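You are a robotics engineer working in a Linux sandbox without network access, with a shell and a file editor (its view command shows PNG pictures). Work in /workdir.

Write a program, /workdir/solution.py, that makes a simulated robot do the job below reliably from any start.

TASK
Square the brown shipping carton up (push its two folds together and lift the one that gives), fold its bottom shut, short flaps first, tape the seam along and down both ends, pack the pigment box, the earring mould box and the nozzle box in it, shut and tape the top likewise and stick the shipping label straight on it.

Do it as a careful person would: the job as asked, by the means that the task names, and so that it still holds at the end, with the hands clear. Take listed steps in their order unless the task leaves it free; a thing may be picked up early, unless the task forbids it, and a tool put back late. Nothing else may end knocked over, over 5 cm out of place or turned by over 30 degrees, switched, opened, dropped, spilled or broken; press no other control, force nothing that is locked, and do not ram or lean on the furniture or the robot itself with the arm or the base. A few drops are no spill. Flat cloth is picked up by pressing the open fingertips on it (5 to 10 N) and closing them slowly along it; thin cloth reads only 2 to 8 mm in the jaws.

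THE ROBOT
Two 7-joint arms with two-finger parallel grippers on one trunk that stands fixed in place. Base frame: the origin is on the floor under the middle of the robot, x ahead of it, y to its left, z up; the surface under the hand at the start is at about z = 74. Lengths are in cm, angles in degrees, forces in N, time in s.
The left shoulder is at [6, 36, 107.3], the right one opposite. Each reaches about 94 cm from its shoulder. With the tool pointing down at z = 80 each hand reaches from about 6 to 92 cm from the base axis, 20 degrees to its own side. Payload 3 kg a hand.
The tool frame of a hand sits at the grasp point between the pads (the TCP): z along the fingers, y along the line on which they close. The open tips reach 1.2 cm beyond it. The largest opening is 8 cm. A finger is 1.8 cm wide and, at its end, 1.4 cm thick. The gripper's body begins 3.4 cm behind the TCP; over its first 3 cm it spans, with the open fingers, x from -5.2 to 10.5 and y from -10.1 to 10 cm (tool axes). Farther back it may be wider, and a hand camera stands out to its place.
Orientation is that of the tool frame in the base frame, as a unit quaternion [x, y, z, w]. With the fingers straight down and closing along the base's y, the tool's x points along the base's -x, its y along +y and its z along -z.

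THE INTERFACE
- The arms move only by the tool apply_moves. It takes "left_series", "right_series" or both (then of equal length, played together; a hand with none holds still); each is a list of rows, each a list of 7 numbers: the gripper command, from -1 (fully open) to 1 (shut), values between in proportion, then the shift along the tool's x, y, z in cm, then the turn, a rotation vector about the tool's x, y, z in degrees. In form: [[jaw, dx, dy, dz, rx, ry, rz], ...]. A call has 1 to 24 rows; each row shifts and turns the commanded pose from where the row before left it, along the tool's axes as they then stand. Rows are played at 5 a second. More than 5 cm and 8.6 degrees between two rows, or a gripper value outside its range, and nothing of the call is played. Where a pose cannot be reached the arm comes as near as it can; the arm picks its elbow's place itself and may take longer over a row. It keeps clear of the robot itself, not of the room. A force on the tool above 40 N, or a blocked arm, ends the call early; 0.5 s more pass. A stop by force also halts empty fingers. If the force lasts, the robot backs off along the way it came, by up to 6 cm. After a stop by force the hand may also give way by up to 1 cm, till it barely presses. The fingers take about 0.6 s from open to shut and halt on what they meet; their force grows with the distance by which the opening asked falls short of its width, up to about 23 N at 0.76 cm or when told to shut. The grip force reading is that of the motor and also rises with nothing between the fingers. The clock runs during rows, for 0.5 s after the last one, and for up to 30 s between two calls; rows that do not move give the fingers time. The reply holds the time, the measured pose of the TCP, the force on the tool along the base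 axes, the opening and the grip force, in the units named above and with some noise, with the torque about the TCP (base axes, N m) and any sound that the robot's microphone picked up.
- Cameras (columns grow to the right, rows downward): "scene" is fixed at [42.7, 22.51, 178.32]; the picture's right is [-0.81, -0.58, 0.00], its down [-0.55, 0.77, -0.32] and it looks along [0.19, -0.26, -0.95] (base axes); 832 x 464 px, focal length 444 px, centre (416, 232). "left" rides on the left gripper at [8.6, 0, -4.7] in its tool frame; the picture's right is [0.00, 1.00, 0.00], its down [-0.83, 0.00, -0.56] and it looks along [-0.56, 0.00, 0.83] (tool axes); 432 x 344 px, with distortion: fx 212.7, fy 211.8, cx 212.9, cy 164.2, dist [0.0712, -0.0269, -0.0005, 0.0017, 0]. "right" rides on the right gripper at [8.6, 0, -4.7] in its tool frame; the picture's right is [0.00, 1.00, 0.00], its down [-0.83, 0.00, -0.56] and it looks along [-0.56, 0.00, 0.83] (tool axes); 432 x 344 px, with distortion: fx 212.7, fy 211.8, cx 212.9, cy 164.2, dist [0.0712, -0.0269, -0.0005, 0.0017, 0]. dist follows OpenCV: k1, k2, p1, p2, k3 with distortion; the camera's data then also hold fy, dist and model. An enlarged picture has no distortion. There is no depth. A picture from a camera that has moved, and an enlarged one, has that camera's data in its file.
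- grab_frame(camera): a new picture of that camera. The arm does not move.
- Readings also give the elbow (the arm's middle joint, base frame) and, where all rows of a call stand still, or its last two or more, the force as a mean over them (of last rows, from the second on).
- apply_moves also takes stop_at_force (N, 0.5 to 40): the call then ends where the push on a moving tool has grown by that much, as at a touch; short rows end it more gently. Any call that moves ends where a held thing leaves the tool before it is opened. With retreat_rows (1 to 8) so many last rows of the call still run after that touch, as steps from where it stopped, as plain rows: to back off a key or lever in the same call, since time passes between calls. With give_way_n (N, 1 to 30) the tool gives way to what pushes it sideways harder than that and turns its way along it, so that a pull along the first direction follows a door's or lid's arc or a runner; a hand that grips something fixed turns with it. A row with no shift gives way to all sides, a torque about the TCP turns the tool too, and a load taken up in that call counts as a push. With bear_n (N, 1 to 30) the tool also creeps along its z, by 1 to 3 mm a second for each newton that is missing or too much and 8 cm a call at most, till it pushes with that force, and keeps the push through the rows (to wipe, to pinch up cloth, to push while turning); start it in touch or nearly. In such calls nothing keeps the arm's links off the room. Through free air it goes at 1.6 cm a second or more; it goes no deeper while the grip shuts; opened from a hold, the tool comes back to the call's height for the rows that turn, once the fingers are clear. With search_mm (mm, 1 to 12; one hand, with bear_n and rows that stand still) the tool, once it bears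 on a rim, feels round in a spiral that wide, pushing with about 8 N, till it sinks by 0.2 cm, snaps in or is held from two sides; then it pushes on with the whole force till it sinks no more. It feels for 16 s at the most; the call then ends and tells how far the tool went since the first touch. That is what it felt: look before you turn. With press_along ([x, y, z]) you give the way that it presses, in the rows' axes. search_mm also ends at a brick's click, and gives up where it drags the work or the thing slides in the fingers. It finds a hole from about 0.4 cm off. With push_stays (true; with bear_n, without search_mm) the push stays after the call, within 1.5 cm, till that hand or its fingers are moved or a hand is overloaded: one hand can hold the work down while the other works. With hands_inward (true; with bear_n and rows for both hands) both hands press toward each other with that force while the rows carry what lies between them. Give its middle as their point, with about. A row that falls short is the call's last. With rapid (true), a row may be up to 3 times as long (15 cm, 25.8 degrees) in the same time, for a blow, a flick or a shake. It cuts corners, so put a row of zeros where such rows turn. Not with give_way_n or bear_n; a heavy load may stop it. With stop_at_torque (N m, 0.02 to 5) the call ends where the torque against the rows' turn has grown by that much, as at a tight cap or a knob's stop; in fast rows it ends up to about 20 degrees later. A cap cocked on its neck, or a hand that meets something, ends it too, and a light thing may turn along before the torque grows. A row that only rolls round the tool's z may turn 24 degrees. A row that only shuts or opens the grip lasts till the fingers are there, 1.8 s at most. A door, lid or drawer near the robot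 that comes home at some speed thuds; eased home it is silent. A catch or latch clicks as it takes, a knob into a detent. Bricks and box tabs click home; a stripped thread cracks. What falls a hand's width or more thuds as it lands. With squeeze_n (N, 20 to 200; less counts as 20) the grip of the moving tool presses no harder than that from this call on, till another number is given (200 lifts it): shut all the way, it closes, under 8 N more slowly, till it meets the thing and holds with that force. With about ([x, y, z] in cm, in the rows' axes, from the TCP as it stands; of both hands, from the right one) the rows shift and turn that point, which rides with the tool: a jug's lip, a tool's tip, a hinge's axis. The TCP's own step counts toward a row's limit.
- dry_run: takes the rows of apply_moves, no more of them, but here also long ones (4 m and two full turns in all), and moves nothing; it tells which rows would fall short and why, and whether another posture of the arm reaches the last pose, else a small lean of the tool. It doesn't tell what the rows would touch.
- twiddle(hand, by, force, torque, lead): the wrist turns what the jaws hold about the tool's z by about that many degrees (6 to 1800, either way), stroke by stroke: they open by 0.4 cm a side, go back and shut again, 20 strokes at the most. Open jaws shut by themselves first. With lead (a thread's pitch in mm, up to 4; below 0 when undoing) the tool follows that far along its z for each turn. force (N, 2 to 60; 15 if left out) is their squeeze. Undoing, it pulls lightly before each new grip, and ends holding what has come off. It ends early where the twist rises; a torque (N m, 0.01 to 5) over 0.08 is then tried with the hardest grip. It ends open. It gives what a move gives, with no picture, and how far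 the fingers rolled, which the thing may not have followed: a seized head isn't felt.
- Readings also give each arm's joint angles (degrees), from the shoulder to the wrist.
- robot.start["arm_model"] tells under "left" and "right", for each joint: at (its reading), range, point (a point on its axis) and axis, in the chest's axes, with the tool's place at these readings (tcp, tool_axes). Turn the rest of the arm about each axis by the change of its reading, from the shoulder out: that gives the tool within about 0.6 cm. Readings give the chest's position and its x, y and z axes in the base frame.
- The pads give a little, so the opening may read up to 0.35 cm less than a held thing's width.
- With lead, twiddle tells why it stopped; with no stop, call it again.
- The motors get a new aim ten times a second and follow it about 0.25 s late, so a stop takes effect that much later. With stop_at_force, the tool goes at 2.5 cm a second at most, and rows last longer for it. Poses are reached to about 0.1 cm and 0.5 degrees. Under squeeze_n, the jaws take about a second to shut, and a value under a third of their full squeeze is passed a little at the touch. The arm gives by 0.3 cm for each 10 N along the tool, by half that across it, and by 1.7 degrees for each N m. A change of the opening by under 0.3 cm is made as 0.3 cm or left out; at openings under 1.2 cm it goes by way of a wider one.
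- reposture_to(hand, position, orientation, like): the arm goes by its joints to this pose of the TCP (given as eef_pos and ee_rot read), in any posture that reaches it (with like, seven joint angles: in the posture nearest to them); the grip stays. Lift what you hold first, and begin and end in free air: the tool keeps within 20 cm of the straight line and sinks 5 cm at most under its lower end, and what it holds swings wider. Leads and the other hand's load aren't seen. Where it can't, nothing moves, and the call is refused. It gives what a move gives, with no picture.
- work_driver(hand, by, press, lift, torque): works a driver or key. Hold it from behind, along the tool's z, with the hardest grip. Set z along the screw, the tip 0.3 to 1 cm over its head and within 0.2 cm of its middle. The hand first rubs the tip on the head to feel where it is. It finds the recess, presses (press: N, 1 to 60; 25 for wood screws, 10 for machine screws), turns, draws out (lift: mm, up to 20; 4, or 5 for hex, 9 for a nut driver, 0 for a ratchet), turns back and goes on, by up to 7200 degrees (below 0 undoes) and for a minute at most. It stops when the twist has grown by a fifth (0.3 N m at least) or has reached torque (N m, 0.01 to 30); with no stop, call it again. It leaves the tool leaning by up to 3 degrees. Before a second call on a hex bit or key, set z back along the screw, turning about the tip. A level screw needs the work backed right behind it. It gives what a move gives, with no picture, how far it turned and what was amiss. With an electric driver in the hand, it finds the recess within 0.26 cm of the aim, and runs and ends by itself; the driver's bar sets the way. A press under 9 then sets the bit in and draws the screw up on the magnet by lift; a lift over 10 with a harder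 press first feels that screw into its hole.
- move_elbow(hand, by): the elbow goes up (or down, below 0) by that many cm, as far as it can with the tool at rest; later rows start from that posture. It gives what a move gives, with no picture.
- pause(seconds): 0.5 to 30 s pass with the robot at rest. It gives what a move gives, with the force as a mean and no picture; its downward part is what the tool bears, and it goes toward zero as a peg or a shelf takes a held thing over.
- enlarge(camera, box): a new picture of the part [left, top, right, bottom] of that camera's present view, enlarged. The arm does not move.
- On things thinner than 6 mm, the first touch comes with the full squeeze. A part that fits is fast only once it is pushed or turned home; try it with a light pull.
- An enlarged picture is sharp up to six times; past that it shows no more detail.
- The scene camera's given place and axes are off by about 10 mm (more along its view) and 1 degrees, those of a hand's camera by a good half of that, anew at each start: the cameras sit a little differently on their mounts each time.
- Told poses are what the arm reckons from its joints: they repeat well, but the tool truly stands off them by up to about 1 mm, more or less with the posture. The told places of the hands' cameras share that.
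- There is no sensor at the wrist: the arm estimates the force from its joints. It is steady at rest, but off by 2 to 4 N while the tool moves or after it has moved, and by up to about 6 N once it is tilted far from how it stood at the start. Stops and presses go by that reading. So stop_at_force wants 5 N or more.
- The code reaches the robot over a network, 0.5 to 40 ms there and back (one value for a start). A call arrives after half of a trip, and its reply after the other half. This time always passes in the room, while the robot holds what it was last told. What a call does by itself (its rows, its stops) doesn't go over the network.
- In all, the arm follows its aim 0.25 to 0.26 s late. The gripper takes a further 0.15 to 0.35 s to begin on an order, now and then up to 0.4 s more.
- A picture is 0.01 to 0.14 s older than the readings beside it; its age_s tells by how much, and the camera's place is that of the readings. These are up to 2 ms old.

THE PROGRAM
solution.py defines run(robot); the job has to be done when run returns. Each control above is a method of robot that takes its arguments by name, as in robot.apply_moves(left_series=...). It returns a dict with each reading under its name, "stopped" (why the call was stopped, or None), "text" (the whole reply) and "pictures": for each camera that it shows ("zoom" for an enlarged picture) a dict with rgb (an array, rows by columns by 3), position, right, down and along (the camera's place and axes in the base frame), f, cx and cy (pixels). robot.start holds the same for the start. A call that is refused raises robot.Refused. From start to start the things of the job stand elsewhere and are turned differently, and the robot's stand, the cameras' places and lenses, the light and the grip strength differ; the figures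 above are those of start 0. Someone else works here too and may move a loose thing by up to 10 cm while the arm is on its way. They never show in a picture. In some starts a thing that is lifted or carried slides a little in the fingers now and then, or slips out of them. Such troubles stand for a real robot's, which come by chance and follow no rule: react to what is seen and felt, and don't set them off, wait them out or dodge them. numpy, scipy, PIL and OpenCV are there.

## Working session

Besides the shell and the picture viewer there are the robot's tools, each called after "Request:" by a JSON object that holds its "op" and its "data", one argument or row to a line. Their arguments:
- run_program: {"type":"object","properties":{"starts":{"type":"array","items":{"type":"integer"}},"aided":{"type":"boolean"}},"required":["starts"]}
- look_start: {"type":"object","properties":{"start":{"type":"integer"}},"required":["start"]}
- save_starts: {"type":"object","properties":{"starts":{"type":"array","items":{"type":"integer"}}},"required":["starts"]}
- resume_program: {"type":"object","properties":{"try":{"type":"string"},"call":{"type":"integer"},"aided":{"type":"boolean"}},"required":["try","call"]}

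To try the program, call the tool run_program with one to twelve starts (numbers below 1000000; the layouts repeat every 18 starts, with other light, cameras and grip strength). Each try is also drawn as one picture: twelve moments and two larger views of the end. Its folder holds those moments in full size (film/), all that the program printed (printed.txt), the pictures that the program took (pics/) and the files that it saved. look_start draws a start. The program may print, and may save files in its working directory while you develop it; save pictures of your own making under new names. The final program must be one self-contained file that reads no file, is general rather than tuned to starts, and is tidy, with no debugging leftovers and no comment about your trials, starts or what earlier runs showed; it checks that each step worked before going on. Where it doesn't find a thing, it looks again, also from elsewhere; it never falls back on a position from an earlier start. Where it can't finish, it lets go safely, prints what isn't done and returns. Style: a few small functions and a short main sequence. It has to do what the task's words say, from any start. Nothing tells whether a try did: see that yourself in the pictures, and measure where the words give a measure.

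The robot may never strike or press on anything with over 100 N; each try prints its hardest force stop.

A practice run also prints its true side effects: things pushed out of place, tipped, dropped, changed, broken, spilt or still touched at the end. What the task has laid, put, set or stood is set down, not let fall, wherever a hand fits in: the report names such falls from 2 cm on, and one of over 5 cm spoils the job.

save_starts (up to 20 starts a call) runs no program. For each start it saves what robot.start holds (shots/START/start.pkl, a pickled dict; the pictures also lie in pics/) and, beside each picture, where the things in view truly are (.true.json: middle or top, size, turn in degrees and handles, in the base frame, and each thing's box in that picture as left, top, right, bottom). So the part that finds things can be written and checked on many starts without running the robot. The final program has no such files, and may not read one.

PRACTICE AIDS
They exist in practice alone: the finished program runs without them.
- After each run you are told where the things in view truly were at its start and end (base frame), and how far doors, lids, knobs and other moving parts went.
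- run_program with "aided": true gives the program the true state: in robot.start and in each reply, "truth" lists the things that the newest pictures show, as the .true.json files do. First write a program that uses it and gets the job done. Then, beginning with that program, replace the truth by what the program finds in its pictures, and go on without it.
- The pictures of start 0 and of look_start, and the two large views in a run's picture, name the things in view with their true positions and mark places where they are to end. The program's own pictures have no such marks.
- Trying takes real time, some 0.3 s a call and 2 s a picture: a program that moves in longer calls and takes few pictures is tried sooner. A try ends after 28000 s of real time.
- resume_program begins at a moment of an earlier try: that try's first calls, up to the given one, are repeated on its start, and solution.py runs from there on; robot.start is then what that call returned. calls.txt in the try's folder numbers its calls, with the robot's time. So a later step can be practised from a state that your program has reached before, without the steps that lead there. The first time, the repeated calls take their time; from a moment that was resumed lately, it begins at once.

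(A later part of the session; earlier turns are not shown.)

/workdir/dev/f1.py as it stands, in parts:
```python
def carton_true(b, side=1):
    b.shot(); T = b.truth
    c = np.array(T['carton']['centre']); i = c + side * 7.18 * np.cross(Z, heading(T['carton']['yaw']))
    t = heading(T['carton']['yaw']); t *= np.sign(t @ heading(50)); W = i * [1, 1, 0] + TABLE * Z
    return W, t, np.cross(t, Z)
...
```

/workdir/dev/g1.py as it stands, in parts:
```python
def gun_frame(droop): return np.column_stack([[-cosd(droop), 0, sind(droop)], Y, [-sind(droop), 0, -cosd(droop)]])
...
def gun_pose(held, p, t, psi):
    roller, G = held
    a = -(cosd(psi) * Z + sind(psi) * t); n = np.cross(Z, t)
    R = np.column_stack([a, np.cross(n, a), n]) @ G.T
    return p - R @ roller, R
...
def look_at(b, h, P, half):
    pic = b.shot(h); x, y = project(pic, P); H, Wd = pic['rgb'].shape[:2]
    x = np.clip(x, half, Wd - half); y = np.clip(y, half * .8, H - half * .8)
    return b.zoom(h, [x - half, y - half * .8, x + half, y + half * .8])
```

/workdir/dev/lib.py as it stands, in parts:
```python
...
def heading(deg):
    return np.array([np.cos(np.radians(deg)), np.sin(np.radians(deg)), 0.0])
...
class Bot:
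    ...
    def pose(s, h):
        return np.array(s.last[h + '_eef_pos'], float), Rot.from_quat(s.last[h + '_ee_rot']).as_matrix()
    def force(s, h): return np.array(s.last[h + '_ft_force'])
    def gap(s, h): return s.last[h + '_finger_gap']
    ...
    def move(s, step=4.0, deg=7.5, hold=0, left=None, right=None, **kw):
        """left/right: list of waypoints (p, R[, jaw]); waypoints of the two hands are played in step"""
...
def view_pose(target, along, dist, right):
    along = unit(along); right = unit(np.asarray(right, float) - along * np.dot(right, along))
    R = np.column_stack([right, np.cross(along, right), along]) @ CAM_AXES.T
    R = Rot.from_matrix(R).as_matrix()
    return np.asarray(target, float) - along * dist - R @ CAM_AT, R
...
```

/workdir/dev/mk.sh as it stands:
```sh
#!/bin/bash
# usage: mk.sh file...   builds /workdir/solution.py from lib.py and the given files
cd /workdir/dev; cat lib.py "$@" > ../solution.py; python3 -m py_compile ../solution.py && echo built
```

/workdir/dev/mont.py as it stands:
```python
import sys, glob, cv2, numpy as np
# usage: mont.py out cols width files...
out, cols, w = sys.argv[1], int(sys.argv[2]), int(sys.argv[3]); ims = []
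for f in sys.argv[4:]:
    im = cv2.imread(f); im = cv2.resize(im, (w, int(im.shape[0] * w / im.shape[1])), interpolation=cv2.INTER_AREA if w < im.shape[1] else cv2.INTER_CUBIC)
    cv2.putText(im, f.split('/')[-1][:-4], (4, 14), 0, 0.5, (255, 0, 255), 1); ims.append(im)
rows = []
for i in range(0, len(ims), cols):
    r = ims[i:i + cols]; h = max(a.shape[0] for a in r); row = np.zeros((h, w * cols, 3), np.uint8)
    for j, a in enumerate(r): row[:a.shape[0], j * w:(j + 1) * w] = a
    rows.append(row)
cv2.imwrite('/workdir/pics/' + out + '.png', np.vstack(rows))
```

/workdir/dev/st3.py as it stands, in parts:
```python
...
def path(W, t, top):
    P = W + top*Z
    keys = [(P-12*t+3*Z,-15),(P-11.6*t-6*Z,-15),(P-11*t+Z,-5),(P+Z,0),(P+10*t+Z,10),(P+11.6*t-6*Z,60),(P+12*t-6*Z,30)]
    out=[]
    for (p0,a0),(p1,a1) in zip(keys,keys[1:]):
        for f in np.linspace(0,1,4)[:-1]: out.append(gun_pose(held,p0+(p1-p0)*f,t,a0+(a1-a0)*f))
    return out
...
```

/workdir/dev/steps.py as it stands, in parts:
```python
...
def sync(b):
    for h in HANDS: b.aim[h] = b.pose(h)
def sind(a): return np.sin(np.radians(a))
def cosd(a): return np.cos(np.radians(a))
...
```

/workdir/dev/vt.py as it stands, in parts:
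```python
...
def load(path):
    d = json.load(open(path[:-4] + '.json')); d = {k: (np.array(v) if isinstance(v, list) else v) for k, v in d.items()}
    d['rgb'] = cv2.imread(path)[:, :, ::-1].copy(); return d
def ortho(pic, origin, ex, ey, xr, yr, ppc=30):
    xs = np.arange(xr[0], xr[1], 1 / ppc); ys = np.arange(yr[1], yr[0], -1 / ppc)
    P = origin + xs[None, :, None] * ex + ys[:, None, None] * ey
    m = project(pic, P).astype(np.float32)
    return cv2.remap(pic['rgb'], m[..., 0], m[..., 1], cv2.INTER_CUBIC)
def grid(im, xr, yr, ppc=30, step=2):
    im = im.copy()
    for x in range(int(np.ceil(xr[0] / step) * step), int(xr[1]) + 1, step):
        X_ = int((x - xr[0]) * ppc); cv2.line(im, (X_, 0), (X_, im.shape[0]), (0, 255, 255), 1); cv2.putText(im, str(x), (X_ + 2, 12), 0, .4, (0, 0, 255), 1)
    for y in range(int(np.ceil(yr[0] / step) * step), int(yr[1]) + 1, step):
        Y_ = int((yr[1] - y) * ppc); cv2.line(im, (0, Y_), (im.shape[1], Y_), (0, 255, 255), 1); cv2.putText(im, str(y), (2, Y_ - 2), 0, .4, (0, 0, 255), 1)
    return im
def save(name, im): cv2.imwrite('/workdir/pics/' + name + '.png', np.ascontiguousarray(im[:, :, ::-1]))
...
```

```bash
cd /workdir; for f in f1 g1 t1 p1 c1 l1 e21 e22 e23 lays layouts vt; do echo "#### $f"; cat dev/$f.py; done
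```

```text
#### f1
def carton_true(b, side=1):
    b.shot(); T = b.truth
    c = np.array(T['carton']['centre']); i = c + side * 7.18 * np.cross(Z, heading(T['carton']['yaw']))
    t = heading(T['carton']['yaw']); t *= np.sign(t @ heading(50)); W = i * [1, 1, 0] + TABLE * Z
    return W, t, np.cross(t, Z)
def edge(hinge, inward, a):
    return hinge + (FLAP * sind(a) - CARD / 2 * cosd(a)) * inward + (FLAP * cosd(a) + CARD / 2 * sind(a) * (1 + sind(a) ** 2)) * Z
def drag(b, hinge, inward, R, gap, back, to=90):
    j = jaw_for(gap)
    def at(a, dz=0): return edge(hinge, inward, a) - back * inward + (dz + 1.2) * Z, R, j
    sync(b)
    b.move(right=[at(0, 4), at(0, .8)]); b.move(right=at(0, -.15), step=.4, hold=2); b.show('edge', ['right'])
    for As in ([4, 8, 12, 16, 20, 24, 30, 36, 42], range(50, to + 1, 10)):
        b.move(right=[at(a, np.interp(a, [10, 60], [-.25, -.1])) for a in As], step=1.3, hold=2); b.show(As[-1], ['right']); angles(b)
    return at
def fold_short(b, hinge, inward, R, tight=1.4):
    at = drag(b, hinge, inward, R, 8, 4.9)
    b.move(right=[(hinge + 1.9 * inward + .3 * Z, R, -1)], step=.6)
    for off, gap, depth in ((1.2, 6.5, .9), (.2, 4.5, 1.0), (-.2, 4, 1.7), (-.2, 2.4, 1.7), (-.2, tight, 1.7)):
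        b.move(right=(hinge + (off + gap / 2 - 2) * (off > 0) * 0 * inward + (gap / 2 - .36) * inward * 1 + (1.2 - depth) * Z, R, jaw_for(gap)), step=.5, hold=3)
    b.show(gap, ['right'])
    b.note(b.r.pause(seconds=8)); angles(b)
    b.move(right=(None, None, jaw_for(4)), hold=2); b.move(right=(b.aim['right'][0] + 12 * Z, R), step=2); angles(b, shot=True)
def fold_long(b, hinge, inward, R):
    at = drag(b, hinge, inward, R, 0, 0)
    b.note(b.r.pause(seconds=8))
    b.move(right=[at(a, .3) for a in range(90, 29, -10)] + [at(30, 4)], step=2); angles(b, shot=True)
def hold_and_fold(b, W, t, s, top):
    """right holds the short flaps down while left takes the -s long flap over"""
    sync(b); rim = W + top * Z
    RR = turn(t, 10) @ frame(-Z, x=s); RL = turn(t, -14) @ frame(-Z, x=-s)
    def right(h): return rim + 3.2 * s + h * Z - 1.2 * RR[:, 2], RR, -1
    def left(a, dz=0): return edge(rim + .36 * Z - 7.18 * s, s, a) + 4 * t + dz * Z - RL @ [-.2, 0, 1.2], RL, -1
    b.move(right=[right(12), right(2)], left=[(left(0, 8)[0] - 6 * s, RL, -1), left(0, 1)]); b.move(right=right(-.4), step=.8, hold=2); b.show('held'); angles(b)
    b.move(left=left(0, -.2), step=.4, hold=2); b.show('edge')
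    for As in ([4, 8, 12, 16, 20, 24], [30, 36, 42]):
        b.move(left=[left(a, np.interp(a, [10, 60], [-.25, -.1])) for a in As], step=1.3, hold=2); b.show(As[-1]); angles(b, shot=True)
    b.move(right=[right(10), (right(14)[0] + 10 * s, RR)]); b.show('away'); angles(b)
    b.move(left=[left(a, -.1) for a in range(50, 91, 10)], step=1.3, hold=2); b.show(90); angles(b)
    b.note(b.r.pause(seconds=8))
    b.move(left=[left(a, .3) for a in range(90, 29, -10)] + [left(30, 4), (left(30, 14)[0] - 14 * s, RL)], step=2); angles(b, shot=True)
#### g1
def gun_frame(droop): return np.column_stack([[-cosd(droop), 0, sind(droop)], Y, [-sind(droop), 0, -cosd(droop)]])
ROLLER = np.array([14.15, -5.05, 0.0]); GRIP = np.array([-4.2, -1.85, 0])
def take_gun(b, g, a, droop=17, h='right'):
    A = np.column_stack([a, np.cross(Z, a), Z]); R = A @ gun_frame(droop).T; p = g + A @ GRIP
    sync(b); b.move(right=[(p + 30 * Z, R, 0), (p + 3 * Z, R, 0)]); b.move(right=(p, R, 0), step=1, hold=1); b.grip(h, 1); b.show('gripped', [h])
    b.move(right=(p + 30 * Z, R), step=3)
def gun_true(b):
    b.shot('right'); b.shot(); t = b.truth['red tape gun']; p, R = b.pose('right')
    cen = R.T @ (np.array(t['centre']) - p); d = cen - R.T @ (np.array(t['handles'][0]) - p)
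    c = Y * np.sign(d[1]); a = unit(d - c * (d @ c)); G = np.column_stack([a, c, np.cross(a, c)])
    print('gun in tool', cen + G @ ROLLER, 'droop', np.degrees(np.arctan2(a[2], -a[0])).round(1))
    return cen + G @ ROLLER, G
def gun_pose(held, p, t, psi):
    roller, G = held
    a = -(cosd(psi) * Z + sind(psi) * t); n = np.cross(Z, t)
    R = np.column_stack([a, np.cross(n, a), n]) @ G.T
    return p - R @ roller, R
def tape_truth(b): print('   tape:', [t for t in b.last_truth if 'tape' in t['name'] and 'gun' not in t['name']])
def look_at(b, h, P, half):
    pic = b.shot(h); x, y = project(pic, P); H, Wd = pic['rgb'].shape[:2]
    x = np.clip(x, half, Wd - half); y = np.clip(y, half * .8, H - half * .8)
    return b.zoom(h, [x - half, y - half * .8, x + half, y + half * .8])
#### t1
def clamp(mid, n, half, d, lean=None, gap=5.5):
    out = {}; D = cosd(d) * np.cross(Z, n) - sind(d) * Z; L = 14 * sind(d) if lean is None else lean
    for h, sg in (('left', 1), ('right', -1)):
        R = frame(cosd(L) * sg * n + sind(L) * D, x=cosd(L) * D - sind(L) * sg * n)
        out[h] = (mid - sg * (half + .9 * abs(sind(L))) * n - 1.2 * R[:, 2], R, jaw_for(gap))
    return out
def turn_over(b, W, n, high=11.4):
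    half = 7.36; k = half - .45; sync(b)
    b.move(**both_hands([clamp(W + 26 * Z, n, half + 8, 150, 45), clamp(W + 22 * Z, n, half + 3, 90, 20), clamp(W + high * Z, n, half + 1.5, 90)]), hold=1); b.show('open'); print(b.joints('left'), b.joints('right'))
    b.move(**both_hands([clamp(W + high * Z, n, k, 90)]), step=.6, hold=2); b.show('clamped'); angles(b, shot=True)
    b.move(**both_hands([clamp(W + 19 * Z, n, k, 90)] + [clamp(W + 19 * Z, n, k, d) for d in range(96, 181, 6)]), step=2, hold=2); b.show('half'); angles(b, shot=True)
    b.move(**both_hands([clamp(W + 19 * Z, n, k, d) for d in range(186, 271, 6)]), step=2, hold=2); b.show('flipped'); angles(b, shot=True); print(b.joints('left'), b.joints('right'))
    low = W + (17.5 - high + .1) * Z
    b.move(**both_hands([clamp(low + 2 * Z, n, k, 270)]), step=2); b.move(**both_hands([clamp(low, n, k, 270)]), step=.6, hold=2); b.show('down'); angles(b, shot=True)
    b.move(**both_hands([clamp(low, n, half + .5, 270)]), step=.4)
    b.move(**both_hands([clamp(low, n, half + 2, 270), clamp(W + 24 * Z, n, half + 4, 270), clamp(W + 28 * Z, n, half + 10, 200, -20)])); angles(b, shot=True)
#### p1
def take_box(b, h, box, pitch=20, deep=.8, near=180):
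    c = np.array(box['centre']); L, w, hh = box['size']; x = heading(box['yaw']); x *= np.sign(x @ heading(near)); j = jaw_for(w + 2.4)
    R = frame(-Z * cosd(pitch) - x * sind(pitch), x=x)
    p = c + (L / 2 - 1.5) * x * (pitch > 0) + (hh / 2 - deep) * Z - 1.2 * R[:, 2]
    sync(b); b.move(**{h: [(p * [1, 1, 0] + (TABLE + 26) * Z, R, j), (p + 3 * Z, R, j)]}); b.move(**{h: (p, R, j)}, step=1, hold=1)
    b.grip(h, 1, rows=6, squeeze_n=20); b.show('box', [h]); b.move(**{h: (p * [1, 1, 0] + (TABLE + 28) * Z, R)})
def flare(b, W, s, to=75):
    def at(a, r=5.2, back=0):
        out = {}
        for h, o in (('left', s), ('right', -s)):
            R = frame(-Z * cosd(12) - o * sind(12), x=o)
            out[h] = (W + (7 + r * sind(a) - back) * o + (10.3 + r * cosd(a)) * Z - R @ [.9, 0, 1.2], R, 1)
        return out
    sync(b); b.move(**both_hands([at(0, 15, -3), at(0, 10, 1), at(0, 5.2, 1)]), step=3, hold=1); b.show('in'); angles(b, shot=True)
    for As in ([0, 10, 20, 30], [40, 50, 60], [70, to]):
        b.move(**both_hands([at(a) for a in As]), step=1, hold=2); b.show(As[-1]); angles(b)
    b.note(b.r.pause(seconds=2))
    b.move(**both_hands([at(a, 5.2, .5) for a in (60, 45, 30, 15)] + [at(10, 15)]), step=2); angles(b, shot=True)
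#### c1
def lean_in(o, deg): return frame(-Z * cosd(deg) - o * sind(deg), x=o)
def fold_short2(b, hinge, inward, R):
    def at(a, dz=0): return edge(hinge, inward, a) - .3 * inward + (dz + 1.2) * Z, R, 1
    sync(b); b.move(right=[at(0, 5), at(0, .8)]); b.move(right=at(0, -.1), step=.4, hold=1); b.show('edge', ['right'])
    b.move(right=[at(a, np.interp(a, [10, 60], [-.15, 0])) for a in [4, 8, 12, 16, 20, 24, 30, 36, 42, 50, 60, 70, 80, 90]] + [(hinge + 6.3 * inward - .6 * Z, R)], step=1.3, hold=1)
    b.show('crease', ['right']); b.note(b.r.pause(seconds=5)); angles(b)
    b.move(right=[at(90, .3), at(75, .5), at(60, 1), at(60, 10)], step=2); angles(b, shot=True)
def push_pose(W, o, rim, a, r=4.8, off=0, dt=0):
    """fingertip on the outer face of the long flap on side o, at flap angle a"""
    R = lean_in(o, np.interp(a, [50, 90], [50, 30])); out = cosd(a) * o + sind(a) * Z
    return W + rim * Z + 7 * o + r * (cosd(a) * Z - sind(a) * o) + (CARD + off) * out + dt - R @ [0, 0, 1.2] + .9 * abs(R[:, 0] @ out) * out, R, 1
def close_long(b, W, t, s, rim, a0):
    RR = lean_in(-s, 5)
    def hold(h): return W + (rim + h) * Z - 3.0 * s - 1.2 * RR[:, 2], RR, -1
    L = lambda a, **k: push_pose(W, s, rim, a, dt=-3 * t, **k); Rr = lambda a, **k: push_pose(W, -s, rim, a, dt=3 * t, **k)
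    def come(o, P): p = P(a0, off=1.5); return [(p[0] + 4 * o + 14 * Z, *p[1:]), (p[0] + 4 * o, *p[1:]), p]
    def over(P, As): return [P(a, off=np.interp(a, [60, 90], [-.2, -.9])) for a in As]
    sync(b)
    b.move(right=[hold(14), hold(8), hold(5)], left=come(s, L)); b.move(right=hold(-.8), step=.8, hold=2); b.show('held'); angles(b, shot=True)
    b.move(left=over(L, range(a0, 51, 10)), step=1.4, hold=1); b.show(50); angles(b, shot=True)
    b.move(right=[hold(12), come(-s, Rr)[0]]); angles(b)
    b.move(left=over(L, range(60, 91, 10)), step=1.3, hold=2); b.show(90); angles(b, shot=True)
    b.move(right=come(-s, Rr)[1:]); b.move(right=over(Rr, range(a0, 91, 10)), step=1.4, hold=2); b.show('both'); angles(b, shot=True)
    b.note(b.r.pause(seconds=8))
    b.move(left=[L(a, off=.5) for a in (80, 60, 40)] + [L(40, off=10)], right=[Rr(a, off=.5) for a in (80, 60, 40)] + [Rr(40, off=10)], step=2); angles(b, shot=True)
def tape_seam(b, W, t, s, high, held):
    top = W + high * Z
    def G(dt, dz, psi): return gun_pose(held, top + dt * t + dz * Z, t, psi)
    def log(tag):
        p, Q = b.pose('right'); w = p + Q @ held[0] - top; F = b.force('right')
        print(tag, 'roller t,s,z', np.array([w @ t, w @ s, w[2]]), 'F', np.array([F @ t, F @ s, F[2]]), 'FL', b.force('left'))
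    b.move(right=[G(-14, 10, 10), G(-13.5, -4.3, 10)], step=3, hold=2); log('before')
    R = lean_in(unit(s + t), 15); sync(b)
    def left(dt, ds, h, jaw=-.8): return top + (dt - 1.8) * t + ds * s + h * Z - 1.2 * R[:, 2], R, jaw
    b.move(left=[left(7, 10, 14), left(7, 0, 12), left(7, 0, 7)]); b.move(left=left(7, 0, -.9), step=.7, hold=2); b.show('pressed'); angles(b, shot=True)
    for d in (-12, -11.4, -11.1, -10.8): b.move(right=G(d, -4.3, 10), step=.5, hold=3); log(d)
    b.move(right=G(d, 0, 10), step=.5, hold=3); log('up')
    b.move(right=[G(-10.2 - .6 * cosd(a), .8 * sind(a) - .2, 10) for a in (30, 60, 90)] + [G(-6, .6, 10)], step=.5, hold=3); log('rim')
    Q = lean_in(s, 38)
    def side(ds, h): return top + ds * s + h * Z - Q @ [.9, 0, 1.2], Q, -.3
    b.move(left=[left(7, 0, 1)], step=1, hold=2); angles(b, 'left off', shot=True)
    b.move(left=[left(10, 8, 6), side(14, 6), side(5.8, 3)]); b.move(left=side(5.8, -.7), step=.7, hold=2); b.show('side', ['left'])
    b.move(right=[G(-3, .6, 10), G(3, .6, 15), G(9.5, .6, 25)], step=1, hold=3); log('top')
    b.move(right=[G(10.2 + 1.0 * sind(a), .8 * cosd(a) - .2, 25 + a * .33) for a in (0, 30, 60, 90)], step=.5, deg=3, hold=3); log('rim')
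    b.move(right=G(11.0, -8.2, 55), step=.7, hold=3); log('down')
    b.move(right=[G(11.0 + max(0, 41 - psi) * .04, -8.2, psi) for psi in (48, 42, 36, 30)], deg=2, hold=3); log('cut')
    b.move(right=[G(13.5, -8.2, 30), G(16, 3, 24)], step=1, hold=3); log('up')
    b.move(left=[side(6, 3), side(20, 15), ([45, 50, 110], DOWN)]); angles(b, shot=True)
def put_gun(b, held, g, a):
    A = np.column_stack([a, np.cross(Z, a), Z]); R = A @ held[1].T; p = g + A @ ROLLER - R @ held[0]
    b.move(right=[(b.aim['right'][0] + 10 * Z, None), (p + 30 * Z, R), (p + 2 * Z, R)], deg=6)
    b.move(right=(p, R), step=.5, hold=2); b.show('down', ['right']); b.grip('right', 0); b.move(right=[(p + 30 * Z, R), ([45, -50, 110], DOWN)])
#### l1
def label_hand(tip, d, pitch, jaw):
    R = frame(d * cosd(pitch) - Z * sind(pitch), x=np.cross(Z, d)); return tip - 1.2 * R[:, 2], R, jaw
def ltruth(b, tag):
    if tag != "up14": return
    b.shot(); b.shot('left'); print(tag, b.truth['shipping label'], 'gap', b.gap('left'), 'F', b.force('left'))
def take_label(b, L, d):
    tip = L - 3.4 * d; j = jaw_for(3.2); sync(b)
    b.move(left=[label_hand(tip - 6 * d + 20 * Z, d, 35, j), label_hand(tip - 4 * d + .4 * Z, d, 35, j)]); b.move(left=label_hand(tip, d, 35, j), step=1, hold=2); ltruth(b, 'at')
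    b.grip('left', 1, rows=5); ltruth(b, 'shut')
    b.move(left=label_hand(tip - 1 * d + 2 * Z, d, 35, 1), step=.4, hold=2); ltruth(b, 'up2')
    b.move(left=label_hand(tip + 1 * d + 6 * Z, d, 35, 1), step=.6, hold=2); ltruth(b, 'up6')
    b.move(left=label_hand(tip + 1 * d + 14 * Z, d, 35, 1), step=1, hold=2); ltruth(b, 'up14'); look_at(b, 'left', tip + 4 * d + 12 * Z, 120)
def lay_label(b, W, t, high, pitch=50):
    """t: from the gripped end toward the free end"""
    top = W + high * Z; H = lambda dt, dz, p=pitch, jaw=1: label_hand(top + dt * t + dz * Z, t, p, jaw)
    def log(tag):
        b.shot(); b.shot('left'); L = b.truth['shipping label']; print(tag, 'label t %.1f s %.1f' % ((L['centre'] - top) @ t, (L['centre'] - top) @ np.cross(Z, t)), L['yaw'], L['tilt'], np.array(L['foot_top_z']) - top[2], 'F', b.force('left'), b.gap('left')); angles(b)
    sync(b); b.move(left=[H(-2, 18, 35), H(-1.6, 8, 35)], hold=2); log('above')
    b.move(left=[H(-1.6, 5.5, 35), H(-2.4, 4, 40)], step=.6, hold=2); log('touch')
    b.move(left=[H(-2.9, 2.5, 45), H(-3.2, 1.5)], step=.5, hold=2); log('low')
    b.move(left=H(-3.2, 1.5, pitch, jaw_for(1.3)), hold=4); log('open')
    b.move(left=[H(-5, 1.9, pitch, jaw_for(1.3)), H(-8, 4, pitch, jaw_for(1.3))], step=.5, hold=2); log('away')
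    b.move(left=[H(-8, 15), ([45, 50, 110], DOWN)]); log('parked'); look_at(b, 'scene', top, 70)
#### e21
import re
def stroke(W, hd, high, psi_end=52, lean=20):
    t = heading(hd); s = np.cross(t, Z); top = W + high * Z; held = (np.array([-17.42, -3.3, 5.5]), gun_frame(18))
    G = lambda dt, dz, psi: gun_pose(held, top + dt * t + dz * Z, t, psi)
    o = unit(s + t); R = lean_in(o, lean); Q = lean_in(s, 38)
    H = lambda h: (top + 5.2 * t + h * Z - 1.2 * R[:, 2], R); S = lambda ds, h: (top + ds * s + h * Z - Q @ [.9, 0, 1.2], Q)
    park = (np.array([40., 55, 110]), DOWN); A = np.eye(3) @ gun_frame(17).T; g = np.array([W[0] + 3, W[1] + 35, 107])
    return [(park, (g, A)), (park, G(-5, 18, 15)), (park, G(-14, 10, 10)), ((H(14)[0] + 10 * s, R), G(-13.5, -4.3, 10)), (H(7), G(-13.5, -4.3, 10)), (H(-1), G(-13.5, -4.3, 10)),
            (H(-1), G(-10.8, -4.3, 10)), (H(-1), G(-10.8, .6, 10)), (H(-1), G(-6, .6, 10)), (H(3), G(-6, .6, 10)), (S(10, 5), G(-6, .6, 10)), (S(5.8, -.7), G(-6, .6, 10)),
            (S(5.8, -.7), G(3, .6, 15)), (S(5.8, -.7), G(9.5, .6, 25)), (S(5.8, -.7), G(11, 0, psi_end)), (S(5.8, -.7), G(11, -8.2, psi_end)), (S(5.8, -.7), G(11.4, -8.2, 30)), (S(5.8, -.7), G(14, 3, 24))]
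def brief(r):
    if 'fall short' not in r['text'] and 'row' not in r['text'].split('\n')[0].replace('rows', ''): pass
    m = re.search(r'row (\d+): ([^;]*); short by ([\d.]+)', r['text'])
    if not m: return 'ok'
    why = m[2]; hand = 'L' if r['text'].rfind('left', 0, m.start()) > r['text'].rfind('right', 0, m.start()) else 'R'
    return f"{hand}{m[1]}{'A' if 'other arm' in why else 'S' if 'stretched' in why else 'J' if 'joint' in why else 'B'}"
def run(robot):
    b = Bot(robot); first = 3; whys = set()
    for high in (10.75, 17.55):
        for y in (-34, -20, -6):
            for x in (38, 45, 52, 59, 66):
                out = []
                for hd in (150, 165, 180, 195, 210, 225):
                    rows = stroke(np.array([x, y, 74.]), hd, high); r = dry(b, left=[a for a, _ in rows], right=[a for _, a in rows])
                    out.append(brief(r)); whys |= set(re.findall(r'row \d+: ([^;]*);', r['text']))
                    if first and out[-1] != 'ok': first -= 1; print(r['text'][:500])
                print(high, x, y, ' '.join(f'{o:5s}' for o in out))
    print(whys)
#### e22
def run(robot):
    b = Bot(robot); T = b.truth; b.jaw['left'] = -.3; b.jaw['right'] = 1
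    W, t, s = carton_true(b, -1); t, s = -t, -s; top = W + 10.5 * Z
    held = (np.array([-17.42, -3.28, 5.43]), gun_frame(17.6))
    def G(dt, dz, psi): return gun_pose(held, top + dt * t + dz * Z, t, psi)
    def log(tag):
        b.shot(); g = T['red tape gun']; cen = np.array(g['centre']); d = cen - g['handles'][0]
        p, Q = b.pose('right'); w = p + Q @ held[0] - top; F = b.force('right'); c0 = p + Q @ (held[0] - held[1] @ ROLLER)
        print(tag, 'roller', np.array([w @ t, w[2]]), 'F', np.array([F @ t, F[2]]), 'gap', b.gap('right'), 'gun off', np.array([(cen - c0) @ t, (cen - c0)[2]]), 'carton %.1f' % ((T['carton']['centre'] - W) @ t), T['carton']['tilt'])
    log('start'); b.move(right=G(11.15, -.4, 56), step=.5, deg=2, hold=3); log('in')
    for z in (-1, -1.5, -2, -2.5, -3, -4, -5, -6): b.move(right=G(11.15, z, 56), step=.3, hold=3); log(z)
    look_at(b, 'scene', top + 11 * t, 45)
    for psi in (50, 46, 42, 38):
        r = b.move(right=G(11.15, z, psi), deg=1.5, hold=3); log(psi)
        if 'snap' in r['text']: break
    b.move(right=[G(13.5, z, psi), G(16, 3, 30), G(5, 20, 15)], step=1.5, hold=3); sync(b)
    b.move(left=[(b.aim['left'][0] + 15 * Z + 10 * s, None)], right=(b.aim['right'][0] - 15 * Y, None))
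    for sg in (1, -1):
        P = top + 10.4 * sg * t - 4 * Z
        b.move(left=(*view_pose(P, -sg * t * cosd(40) - Z * sind(40) - .6 * s, 25, np.cross(-Z, sg * t) if sg > 0 else np.cross(-Z, s)), -1), hold=2); look_at(b, 'left', P, 80); b.move(left=(top + 25 * Z + 10 * s, None))
#### e23
def run(robot):
    b = Bot(robot); T = b.truth; g = np.array(T['red tape gun']['centre']); a = heading(T['red tape gun']['yaw']); c = np.cross(Z, a)
    P = g + 13 * a - 3.5 * c
    b.move(right=([45, -45, 110], DOWN))
    for al in (-Z + .05 * a, -Z - .9 * c * 1 - .1 * a, -Z + .9 * c):
        p, R = view_pose(P, al, 20, -c); b.move(left=[(p + 8 * Z, R, -1), (p, R, -1)], hold=2); look_at(b, 'left', P, 55)
    print(g, a)
#### lays
LAYS = [([59.3, -1.7, 74.0], -77, [63.8, 21.2, 76.9], 4, 12.0), ([35.8, -17.2, 74.0], -73, [44.1, 11.6, 76.9], -4, 9.9), ([53.4, -7.5, 74.0], -101, [60.6, 17.7, 76.9], -5, 8.9), ([64.0, -23.5, 74.0], -89, [68.9, 10.8, 76.9], -7, 0.8), ([58.5, -15.3, 74.0], -77, [68.0, 17.7, 76.9], -4, 5.0), ([61.3, -16.0, 74.0], -76, [73.7, 10.9, 76.9], -7, 11.9), ([67.1, -24.5, 74.0], -100, [79.6, 5.0, 76.9], 4, 3.8), ([57.5, -6.6, 74.0], -101, [60.4, 18.7, 76.9], 1, 9.6), ([55.5, -12.9, 74.0], -75, [61.5, 11.3, 76.9], 4, 12.0), ([57.6, -15.4, 74.0], -102, [63.4, 14.9, 76.9], 0, 4.2), ([52.1, -30.2, 74.0], -55, [56.9, 11.0, 76.9], -2, 4.0), ([57.2, -11.0, 74.0], -97, [61.5, 15.8, 76.9], 8, 7.9), ([52.0, -11.1, 74.0], -86, [60.5, 14.8, 76.9], -8, 9.8), ([54.6, -20.7, 74.0], -66, [63.6, 12.7, 76.9], -2, 8.1), ([63.2, -21.3, 74.0], -108, [69.0, 6.6, 76.9], 11, 6.7), ([53.9, -3.2, 74.0], -112, [65.0, 18.4, 76.9], -4, 10.8), ([59.6, -19.7, 74.0], -96, [65.5, 7.1, 76.9], 3, 7.7), ([44.0, 2.7, 74.0], -83, [59.4, 26.0, 76.9], -5, 12.0)]

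def dry(b, **ways):
    args = {}
    for h, w in ways.items():
        p, R = b.aim[h]; rows = []
        for q, Q in w:
            rows.append([-1.0, *map(float, R.T @ (q - p)), *map(float, Rot.from_matrix(R.T @ Q).as_rotvec(degrees=True))]); p, R = q, Q
        args[h + '_series'] = rows
    return b.r.dry_run(**args)
def clamp(h, mid, n, half, al, d):
    sg = 1 if h == 'left' else -1; f = np.cross(Z, n); D = np.cos(np.radians(d)) * f - np.sin(np.radians(d)) * Z
    z = np.cos(np.radians(al)) * sg * n + np.sin(np.radians(al)) * D
    R = frame(z, x=-sg * n); return mid - sg * half * n - R @ [-.9, 0, 1.2], R
#### layouts
import json,numpy as np
def truth(k):
    T={}
    for cam in ('scene','left','right'):
        d=json.load(open(f'/workdir/shots/{k}/pics/000_{cam}.true.json'))
        for t in (d if isinstance(d,list) else d.get('things',d)): T[t['name'].replace('brown shipping ','')]=t
    if 'carton' not in T:
        i=T['carton inside']; y=np.radians(i['yaw']); T['carton']=dict(centre=[i['top'][0]-4.4*np.sin(y),i['top'][1]+4.4*np.cos(y),74.2],yaw=i['yaw'])
    return T
#### vt
import json, cv2, numpy as np
from lib import *
def load(path):
    d = json.load(open(path[:-4] + '.json')); d = {k: (np.array(v) if isinstance(v, list) else v) for k, v in d.items()}
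    d['rgb'] = cv2.imread(path)[:, :, ::-1].copy(); return d
def ortho(pic, origin, ex, ey, xr, yr, ppc=30):
    xs = np.arange(xr[0], xr[1], 1 / ppc); ys = np.arange(yr[1], yr[0], -1 / ppc)
    P = origin + xs[None, :, None] * ex + ys[:, None, None] * ey
    m = project(pic, P).astype(np.float32)
    return cv2.remap(pic['rgb'], m[..., 0], m[..., 1], cv2.INTER_CUBIC)
def grid(im, xr, yr, ppc=30, step=2):
    im = im.copy()
    for x in range(int(np.ceil(xr[0] / step) * step), int(xr[1]) + 1, step):
        X_ = int((x - xr[0]) * ppc); cv2.line(im, (X_, 0), (X_, im.shape[0]), (0, 255, 255), 1); cv2.putText(im, str(x), (X_ + 2, 12), 0, .4, (0, 0, 255), 1)
    for y in range(int(np.ceil(yr[0] / step) * step), int(yr[1]) + 1, step):
        Y_ = int((yr[1] - y) * ppc); cv2.line(im, (0, Y_), (im.shape[1], Y_), (0, 255, 255), 1); cv2.putText(im, str(y), (2, Y_ - 2), 0, .4, (0, 0, 255), 1)
    return im
def save(name, im): cv2.imwrite('/workdir/pics/' + name + '.png', np.ascontiguousarray(im[:, :, ::-1]))
def ray(pic, px):
    x, y = (px[0] - pic['cx']) / pic['f'], (px[1] - pic['cy']) / pic.get('fy', pic['f'])
    if 'dist' in pic:
        x, y = cv2.undistortPoints(np.array([[[x, y]]], float), np.eye(3), np.array(pic['dist'], float))[0, 0]
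    return pic['along'] + x * pic['right'] + y * pic['down']
def hit(pic, px, z):
    d = ray(pic, px); return pic['position'] + d * (z - pic['position'][2]) / d[2]
def tri(obs):
    A = np.zeros((3, 3)); B = np.zeros(3)
    for pic, px in obs:
        d = unit(ray(pic, px)); M = np.eye(3) - np.outer(d, d); A += M; B += M @ pic['position']
    return np.linalg.solve(A, B)
```

```bash
cd /workdir; python3 dev/mont.py lab 3 520 runs/060_start12/pics/*zoom*.png
```

```text
(no output)
```

View /workdir/pics/lab.png

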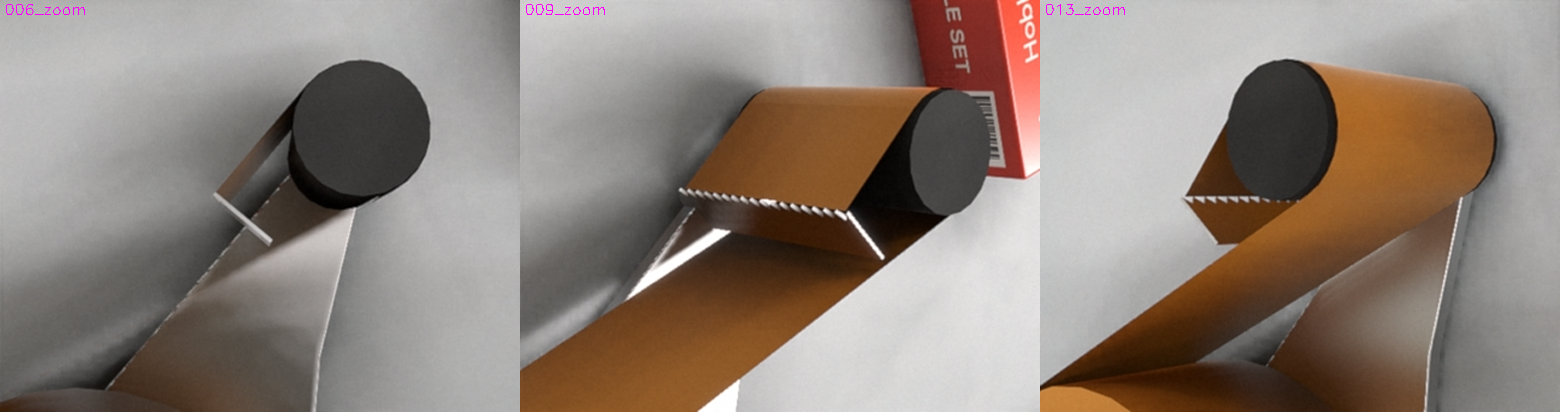

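```bash
cd /workdir/dev; cat > /tmp/a.py <<'E'
import sys; sys.path.insert(0,'/workdir/dev')
from vt import *
d='/workdir/runs/060_start12/pics/'
P=[load(d+n) for n in ('006_zoom.png','009_zoom.png','013_zoom.png')]
print([p['rgb'].shape for p in P])
g=np.array([60.5,14.8,76.9]); a=heading(-8); c=np.cross(Z,a)
ims=[]
for z in (74.1,79.5):
    im=ortho(P[0],g*[1,1,0]+z*Z,a,c,(6,18),(-9,2),55); ims.append(grid(im,(6,18),(-9,2),55,1))
save('lab',np.hstack(ims))
E
python3 /tmp/a.py; cat /workdir/runs/059*/printed.txt | tail -30; cat /workdir/runs/046*/printed.txt | tail -30
```

```text
[(343, 432, 3), (343, 432, 3), (343, 432, 3)]
-1 roller [11.38 -0.81] F [11.76 12.4 ] gap 2.2 gun off [-0.11 -0.07] carton -0.2 90
-1.5 roller [11.29 -0.95] F [18.6 19.6] gap 2.2 gun off [-0.09 -0.09] carton -0.3 90
-2 roller [11.25 -1.34] F [19.98 21.9 ] gap 2.23 gun off [0.1  0.13] carton -0.3 90
-2.5 roller [11.26 -1.84] F [19.67 21.9 ] gap 2.27 gun off [0.3  0.35] carton -0.4 90
-3 roller [11.21 -2.3 ] F [19.48 19.4 ] gap 2.3 gun off [0.65 0.62] carton -0.4 90
-4 roller [11.25 -3.3 ] F [22.27 20.8 ] gap 2.39 gun off [0.88 0.94] carton -0.7 90
-5 roller [11.31 -4.24] F [24.4 21. ] gap 2.48 gun off [0.92 1.16] carton -1.0 90
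-6 roller [11.14 -4.84] F [26.08 24.1 ] gap 2.54 gun off [0.98 1.33] carton -1.2 90
  >> stopped in row 5 (right hand): the force on the tool passed its limit at 42 N (the readings are from after the stop); the commanded pose is now the measured one
50 roller [10.88 -4.86] F [-0.94  1.6 ] gap 2.45 gun off [0.91 0.11] carton -1.7 90
46 roller [11.07 -5.85] F [ 0.83 -1.  ] gap 2.43 gun off [0.93 0.15] carton -1.7 90
42 roller [11.07 -5.87] F [ 1.05 -1.2 ] gap 2.43 gun off [0.88 0.22] carton -1.7 90
38 roller [11.01 -5.85] F [ 0.13 -0.6 ] gap 2.41 gun off [0.88 0.33] carton -1.7 90
  >> heard: snap
  >> left hand out of reach, approached as far as the arm can: row 10 (row 10: the arm is stretched; short by 1.6 cm and 6.0 degrees)
Traceback (most recent call last):
  File "solution.py", line 382, in run
    b.move(left=(*view_pose(P, -sg * t * cosd(40) - Z * sind(40) - .6 * s, 25, np.cross(-Z, sg * t) if sg > 0 else np.cross(-Z, s)), -1), hold=2); look_at(b, 'left', P, 80); b.move(left=(top + 25 * Z + 10 * s, None))
    ~~~~~~^^^^^^^^^^^^^^^^^^^^^^^^^^^^^^^^^^^^^^^^^^^^^^^^^^^^^^^^^^^^^^^^^^^^^^^^^^^^^^^^^^^^^^^^^^^^^^^^^^^^^^^^^^^^^^^^^^^^^^^^^^^^^^^^^^^^^^^
  File "solution.py", line 97, in move
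    return s.play(out, hold=hold, **kw)
           ~~~~~~^^^^^^^^^^^^^^^^^^^^^^
  File "solution.py", line 73, in play
    if 'out of reach' in r['text']: raise RuntimeError('held back')
                                    ^^^^^^^^^^^^^^^^^^^^^^^^^^^^^^^
RuntimeError: held back
  >> taken
  >> heard: rip
left off BBF=90 BTF=-0 BW=91 FBF=90 LBF=90 LW=89 RBF=90 RTF=0 RW=89 | c ([59.3, -2.8, 86.1], -165.0, 90) | in ([61.2, -9.7, 90.6], -165.0)
off roller t,s,z [-6.61  0.03  1.01] F [-3.46  2.08 10.8 ] FL [ 0.4 -0.6 -1.7]
side t 246.4 | l p [59.77 -4.13 92.68] err [0.02 0.07 0.33] 0.6deg F [-0.8  0.  19.6] gap 5.2
 BBF=90 BW=91 FBF=90 FTF=1 LBF=90 LW=89 RBF=90 RTF=0 RW=89 | c ([59.4, -2.9, 86.1], -165.0, 90) | in ([61.2, -9.8, 90.6], -165.0)
  >> heard: rip
-3 roller t,s,z [-3.07  0.02  0.98] F [-3.87  0.52 18.3 ] FL [-0.5 -0.1 19.2]
  >> heard: rip
3 roller t,s,z [2.9  0.04 0.97] F [-4.78  1.62 17.7 ] FL [-0.4 -0.4 19.4]
  >> heard: rip, rip
9.5 roller t,s,z [9.52 0.03 0.73] F [-3.03  0.12  8.8 ] FL [-0.6 -0.1 19.8]
 BBF=90 BTF=1 BW=91 FBF=90 LBF=90 LW=89 RBF=90 RTF=0 RW=89 | c ([59.4, -2.9, 86.1], -165.0, 90) | in ([61.2, -9.8, 90.6], -165.0)
rim roller t,s,z [11.61 -0.07 -0.49] F [-1.94  1.45  1.3 ] FL [-0.8  0.4 19.7]
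  >> heard: rip
-2 roller t,s,z [11.49 -0.15 -2.24] F [ 1.01  0.48 -0.1 ] FL [-0.8  0.5 19.6]
-5 roller t,s,z [11.43 -0.15 -5.26] F [-0.42  0.41 -0.7 ] FL [-0.8  0.8 19.8]
 BBF=90 BTF=1 BW=91 FBF=90 LBF=90 LW=89 RBF=90 RTF=0 RW=89 | c ([59.4, -2.9, 86.1], -165.0, 90) | in ([61.3, -9.8, 90.6], -165.0)
48 roller t,s,z [11.42 -0.06 -5.21] F [ 2.82  1.07 -1.2 ] FL [-0.7  0.4 19.7]
  >> heard: snap
42 roller t,s,z [11.42 -0.1  -5.22] F [ 3.18  0.13 -0.1 ] FL [-0.4  0.4 19.6]
36 roller t,s,z [11.66 -0.05 -5.21] F [ 1.02  0.07 -0.9 ] FL [-0.6  0.4 19.8]
30 roller t,s,z [11.86 -0.14 -5.23] F [ 1.98  0.32 -1.6 ] FL [-0.5  0.4 19.6]
24 roller t,s,z [12.16 -0.02 -4.99] F [6.7  0.86 2.7 ] FL [-0.1  0.6 19.4]
out roller t,s,z [13.83 -0.05 -6.14] F [-3.36  0.55  0.3 ] FL [-0.6  0.6 19.6]
up roller t,s,z [16.17 -0.03  2.92] F [ 0.88  0.96 -0.4 ] FL [-0.6  0.5 19.5]
 BBF=90 BW=91 FBF=90 FTF=1 LBF=90 LW=89 RBF=90 RTF=0 RW=89 | c ([59.3, -2.8, 86.1], -165.0, 90) | in ([61.2, -9.7, 90.6], -165.0)
   tape: []
gun in tool [-17.41  -3.32   5.58] droop 17.5
```

View /workdir/pics/lab.png

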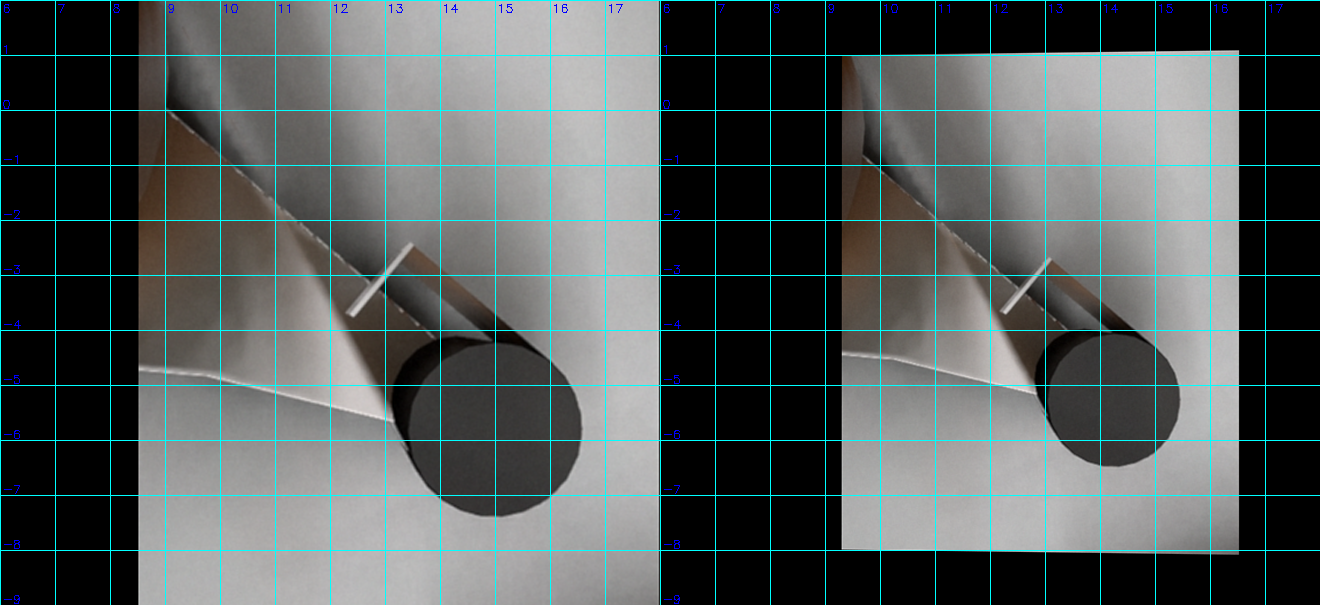

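```bash
cd /workdir/dev; cat > e22.py <<'E'
def run(robot):
    b = Bot(robot); T = b.truth; b.jaw['left'] = -.3; b.jaw['right'] = 1
    W, t, s = carton_true(b, -1); t, s = -t, -s; top = W + 10.5 * Z
    held = (np.array([-17.42, -3.28, 5.43]), gun_frame(17.6))
    def G(dt, dz, psi): return gun_pose(held, top + dt * t + dz * Z, t, psi)
    def log(tag):
        p, Q = b.pose('right'); w = p + Q @ held[0] - top; F = b.force('right')
        print(tag, 'roller', np.array([w @ t, w[2]]), 'F', np.array([F @ t, F[2]]), 'gap', b.gap('right'))
    log('start'); b.move(right=G(11.3, 0, 72), step=.5, deg=3, hold=3); log('in')
    for z, psi in ((-.6, 72), (-1.2, 72), (-1.8, 72), (-2.4, 69), (-3, 66), (-3.6, 63), (-4.2, 60), (-4.8, 57), (-5.4, 54)):
        b.move(right=G(11.2, z, psi), step=.3, hold=3); log((z, psi))
        if b.force('right')[2] > 12: break
    for psi in (50, 46, 42, 38, 34):
        r = b.move(right=G(11.3, z, psi), deg=1.5, hold=3); log(psi)
        if 'snap' in r['text']: break
    b.move(right=[G(13.5, z, psi), G(16, 3, 30), G(5, 20, 15)], step=1.5, hold=3); sync(b)
    b.move(left=[(b.aim['left'][0] + 15 * Z + 10 * s, None)], right=(b.aim['right'][0] - 15 * Y, None))
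    P = top + 10.4 * t - 4 * Z
    b.move(left=(*view_pose(P, -t * cosd(40) - Z * sind(40) - .6 * s, 25, np.cross(-Z, t)), -1), hold=2); look_at(b, 'left', P, 80)
E
./mk.sh steps.py f1.py g1.py c1.py e22.py; grep -n "" ../runs/057*/printed.txt | sed -n 1,40p
```

```text
built
1:  >> taken
2:near roller t,s,z [-12.12   0.03  -4.29] F [-1.96  0.06 -0.5 ] FL [-2.7  3.2 12.8]
3:bear roller t,s,z [-11.73   0.03  -4.31] F [-0.88 -0.2  -0.5 ] FL [-2.8  3.3 12.8]
4:up roller t,s,z [-11.46  -0.06  -0.22] F [-4.15 -0.24  0.8 ] FL [-2.8  3.3 12.8]
5:same roller t,s,z [-11.56  -0.03  -0.38] F [-3.43 -0.69  0.3 ] FL [-2.7  3.2 12.7]
6:  >> heard: rip, rip
7:rim roller t,s,z [-5.97  0.09  1.03] F [-3.78  0.36  8.4 ] FL [-2.2  2.8 12.5]
8:side t 598.9 | l p [60.1  -5.16 85.93] err [-0.   -0.04  0.93] 0.1deg F [-3.7  4.2 18.7] gap 5.15
9:  >> heard: rip, rip, rip, rip
10:top roller t,s,z [9.57 0.2  1.05] F [-2.38  0.07  7.6 ] FL [-3.1  3.9 18.5]
11:rim roller t,s,z [11.72  0.18 -0.03] F [-0.64  0.98  1.6 ] FL [-3.3  4.  18.5]
12:  >> heard: rip
13:-3 roller t,s,z [12.13  0.31 -1.97] F [ 3.92 -0.53 10.  ] FL [ 0.1  4.3 17.9]
14:  >> heard: snap
15:-7 roller t,s,z [14.91  0.22 -6.66] F [ 0.86 -0.62  1.4 ] FL [ 2.9  3.3 16.9]
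16:down roller t,s,z [14.91  0.22 -6.66] F [ 0.86 -0.62  1.4 ] FL [ 2.9  3.3 16.9]
17:46 roller t,s,z [14.76  0.   -6.83] F [ 0.96  0.73 -0.8 ] FL [ 2.5  3.3 17. ]
18:42 roller t,s,z [14.64  0.02 -6.81] F [ 0.64  0.35 -0.1 ] FL [ 2.7  3.1 16.9]
19:38 roller t,s,z [14.62 -0.01 -6.76] F [ 0.29 -1.27 -0.4 ] FL [ 2.6  2.  17.1]
20:up roller t,s,z [15.96  0.08  3.03] F [-0.3   0.85 -0.6 ] FL [ 2.6  2.2 17.1]
21: BTF=90 BW=91 FTF=90 LTF=90 LW=89 RTF=90 | c ([59.9, -3.7, 79.2], 13.0, 90) | in None
22:down t 639.3 | r p [59.31 18.86 76.8 ] err [-0.23 -0.09 -0.01] 0.3deg F [-0.2  0.1  2. ] gap 2.2
23:up14 {'name': 'shipping label', 'centre': [67.5, 40.5, 93.2], 'size': [6.0, 9.5, 0.0], 'yaw': -118.0, 'tilt': 43, 'foot_top_z': [90.1, 96.3]} gap 0.04 F [ 0.7 -0.3 -3.2]
24:lay at 668.8
25:above label t 1.0 s -0.4 -78.0 43 [2.5 8.7] F [ 0.5 -0.9 -2.4] 0.04
26: BTF=90 BW=91 FTF=90 LTF=90 LW=89 RTF=90 RW=89 | c ([59.9, -3.7, 79.2], 13.0, 90) | in None
27:touch label t 0.6 s -0.5 -78.0 32 [-0.3  4.8] F [ 2.3  0.1 -1. ] 0.04
28: BTF=90 BW=91 FTF=90 LTF=90 LW=89 RTF=90 RW=89 | c ([59.9, -3.7, 79.2], 13.0, 90) | in None
29:low label t 0.2 s -0.6 -77.0 1 [-0.3  2.4] F [ 0.2  1.2 -0.5] 0.04
30: BTF=90 BW=91 FTF=90 LTF=90 LW=89 RTF=90 RW=89 | c ([59.7, -3.9, 79.2], 13.0, 90) | in None
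31:open label t -0.1 s -0.5 -77.0 2 [-0.3  2. ] F [-0.5  2.4 -1.1] 1.33
32: BTF=90 BW=91 FTF=90 LTF=90 LW=89 RTF=90 RW=89 | c ([59.7, -3.8, 79.2], 13.0, 90) | in None
33:away label t -5.5 s -0.7 -80.0 43 [-0.3  4.5] F [ 0.1  1.1 -1.7] 1.33
34: BTF=90 BW=91 FTF=90 LTF=90 LW=89 RTF=90 RW=89 | c ([54.2, -5.3, 79.2], 10.0, 90) | in None
35:parked label t -6.9 s -0.7 -81.0 0 [-0.3 -0.2] F [ 0.5  1.  -0.9] 0.0
36: BTF=90 BW=91 LTF=90 | c ([53.7, -5.4, 79.2], 10.0, 90) | in None
```

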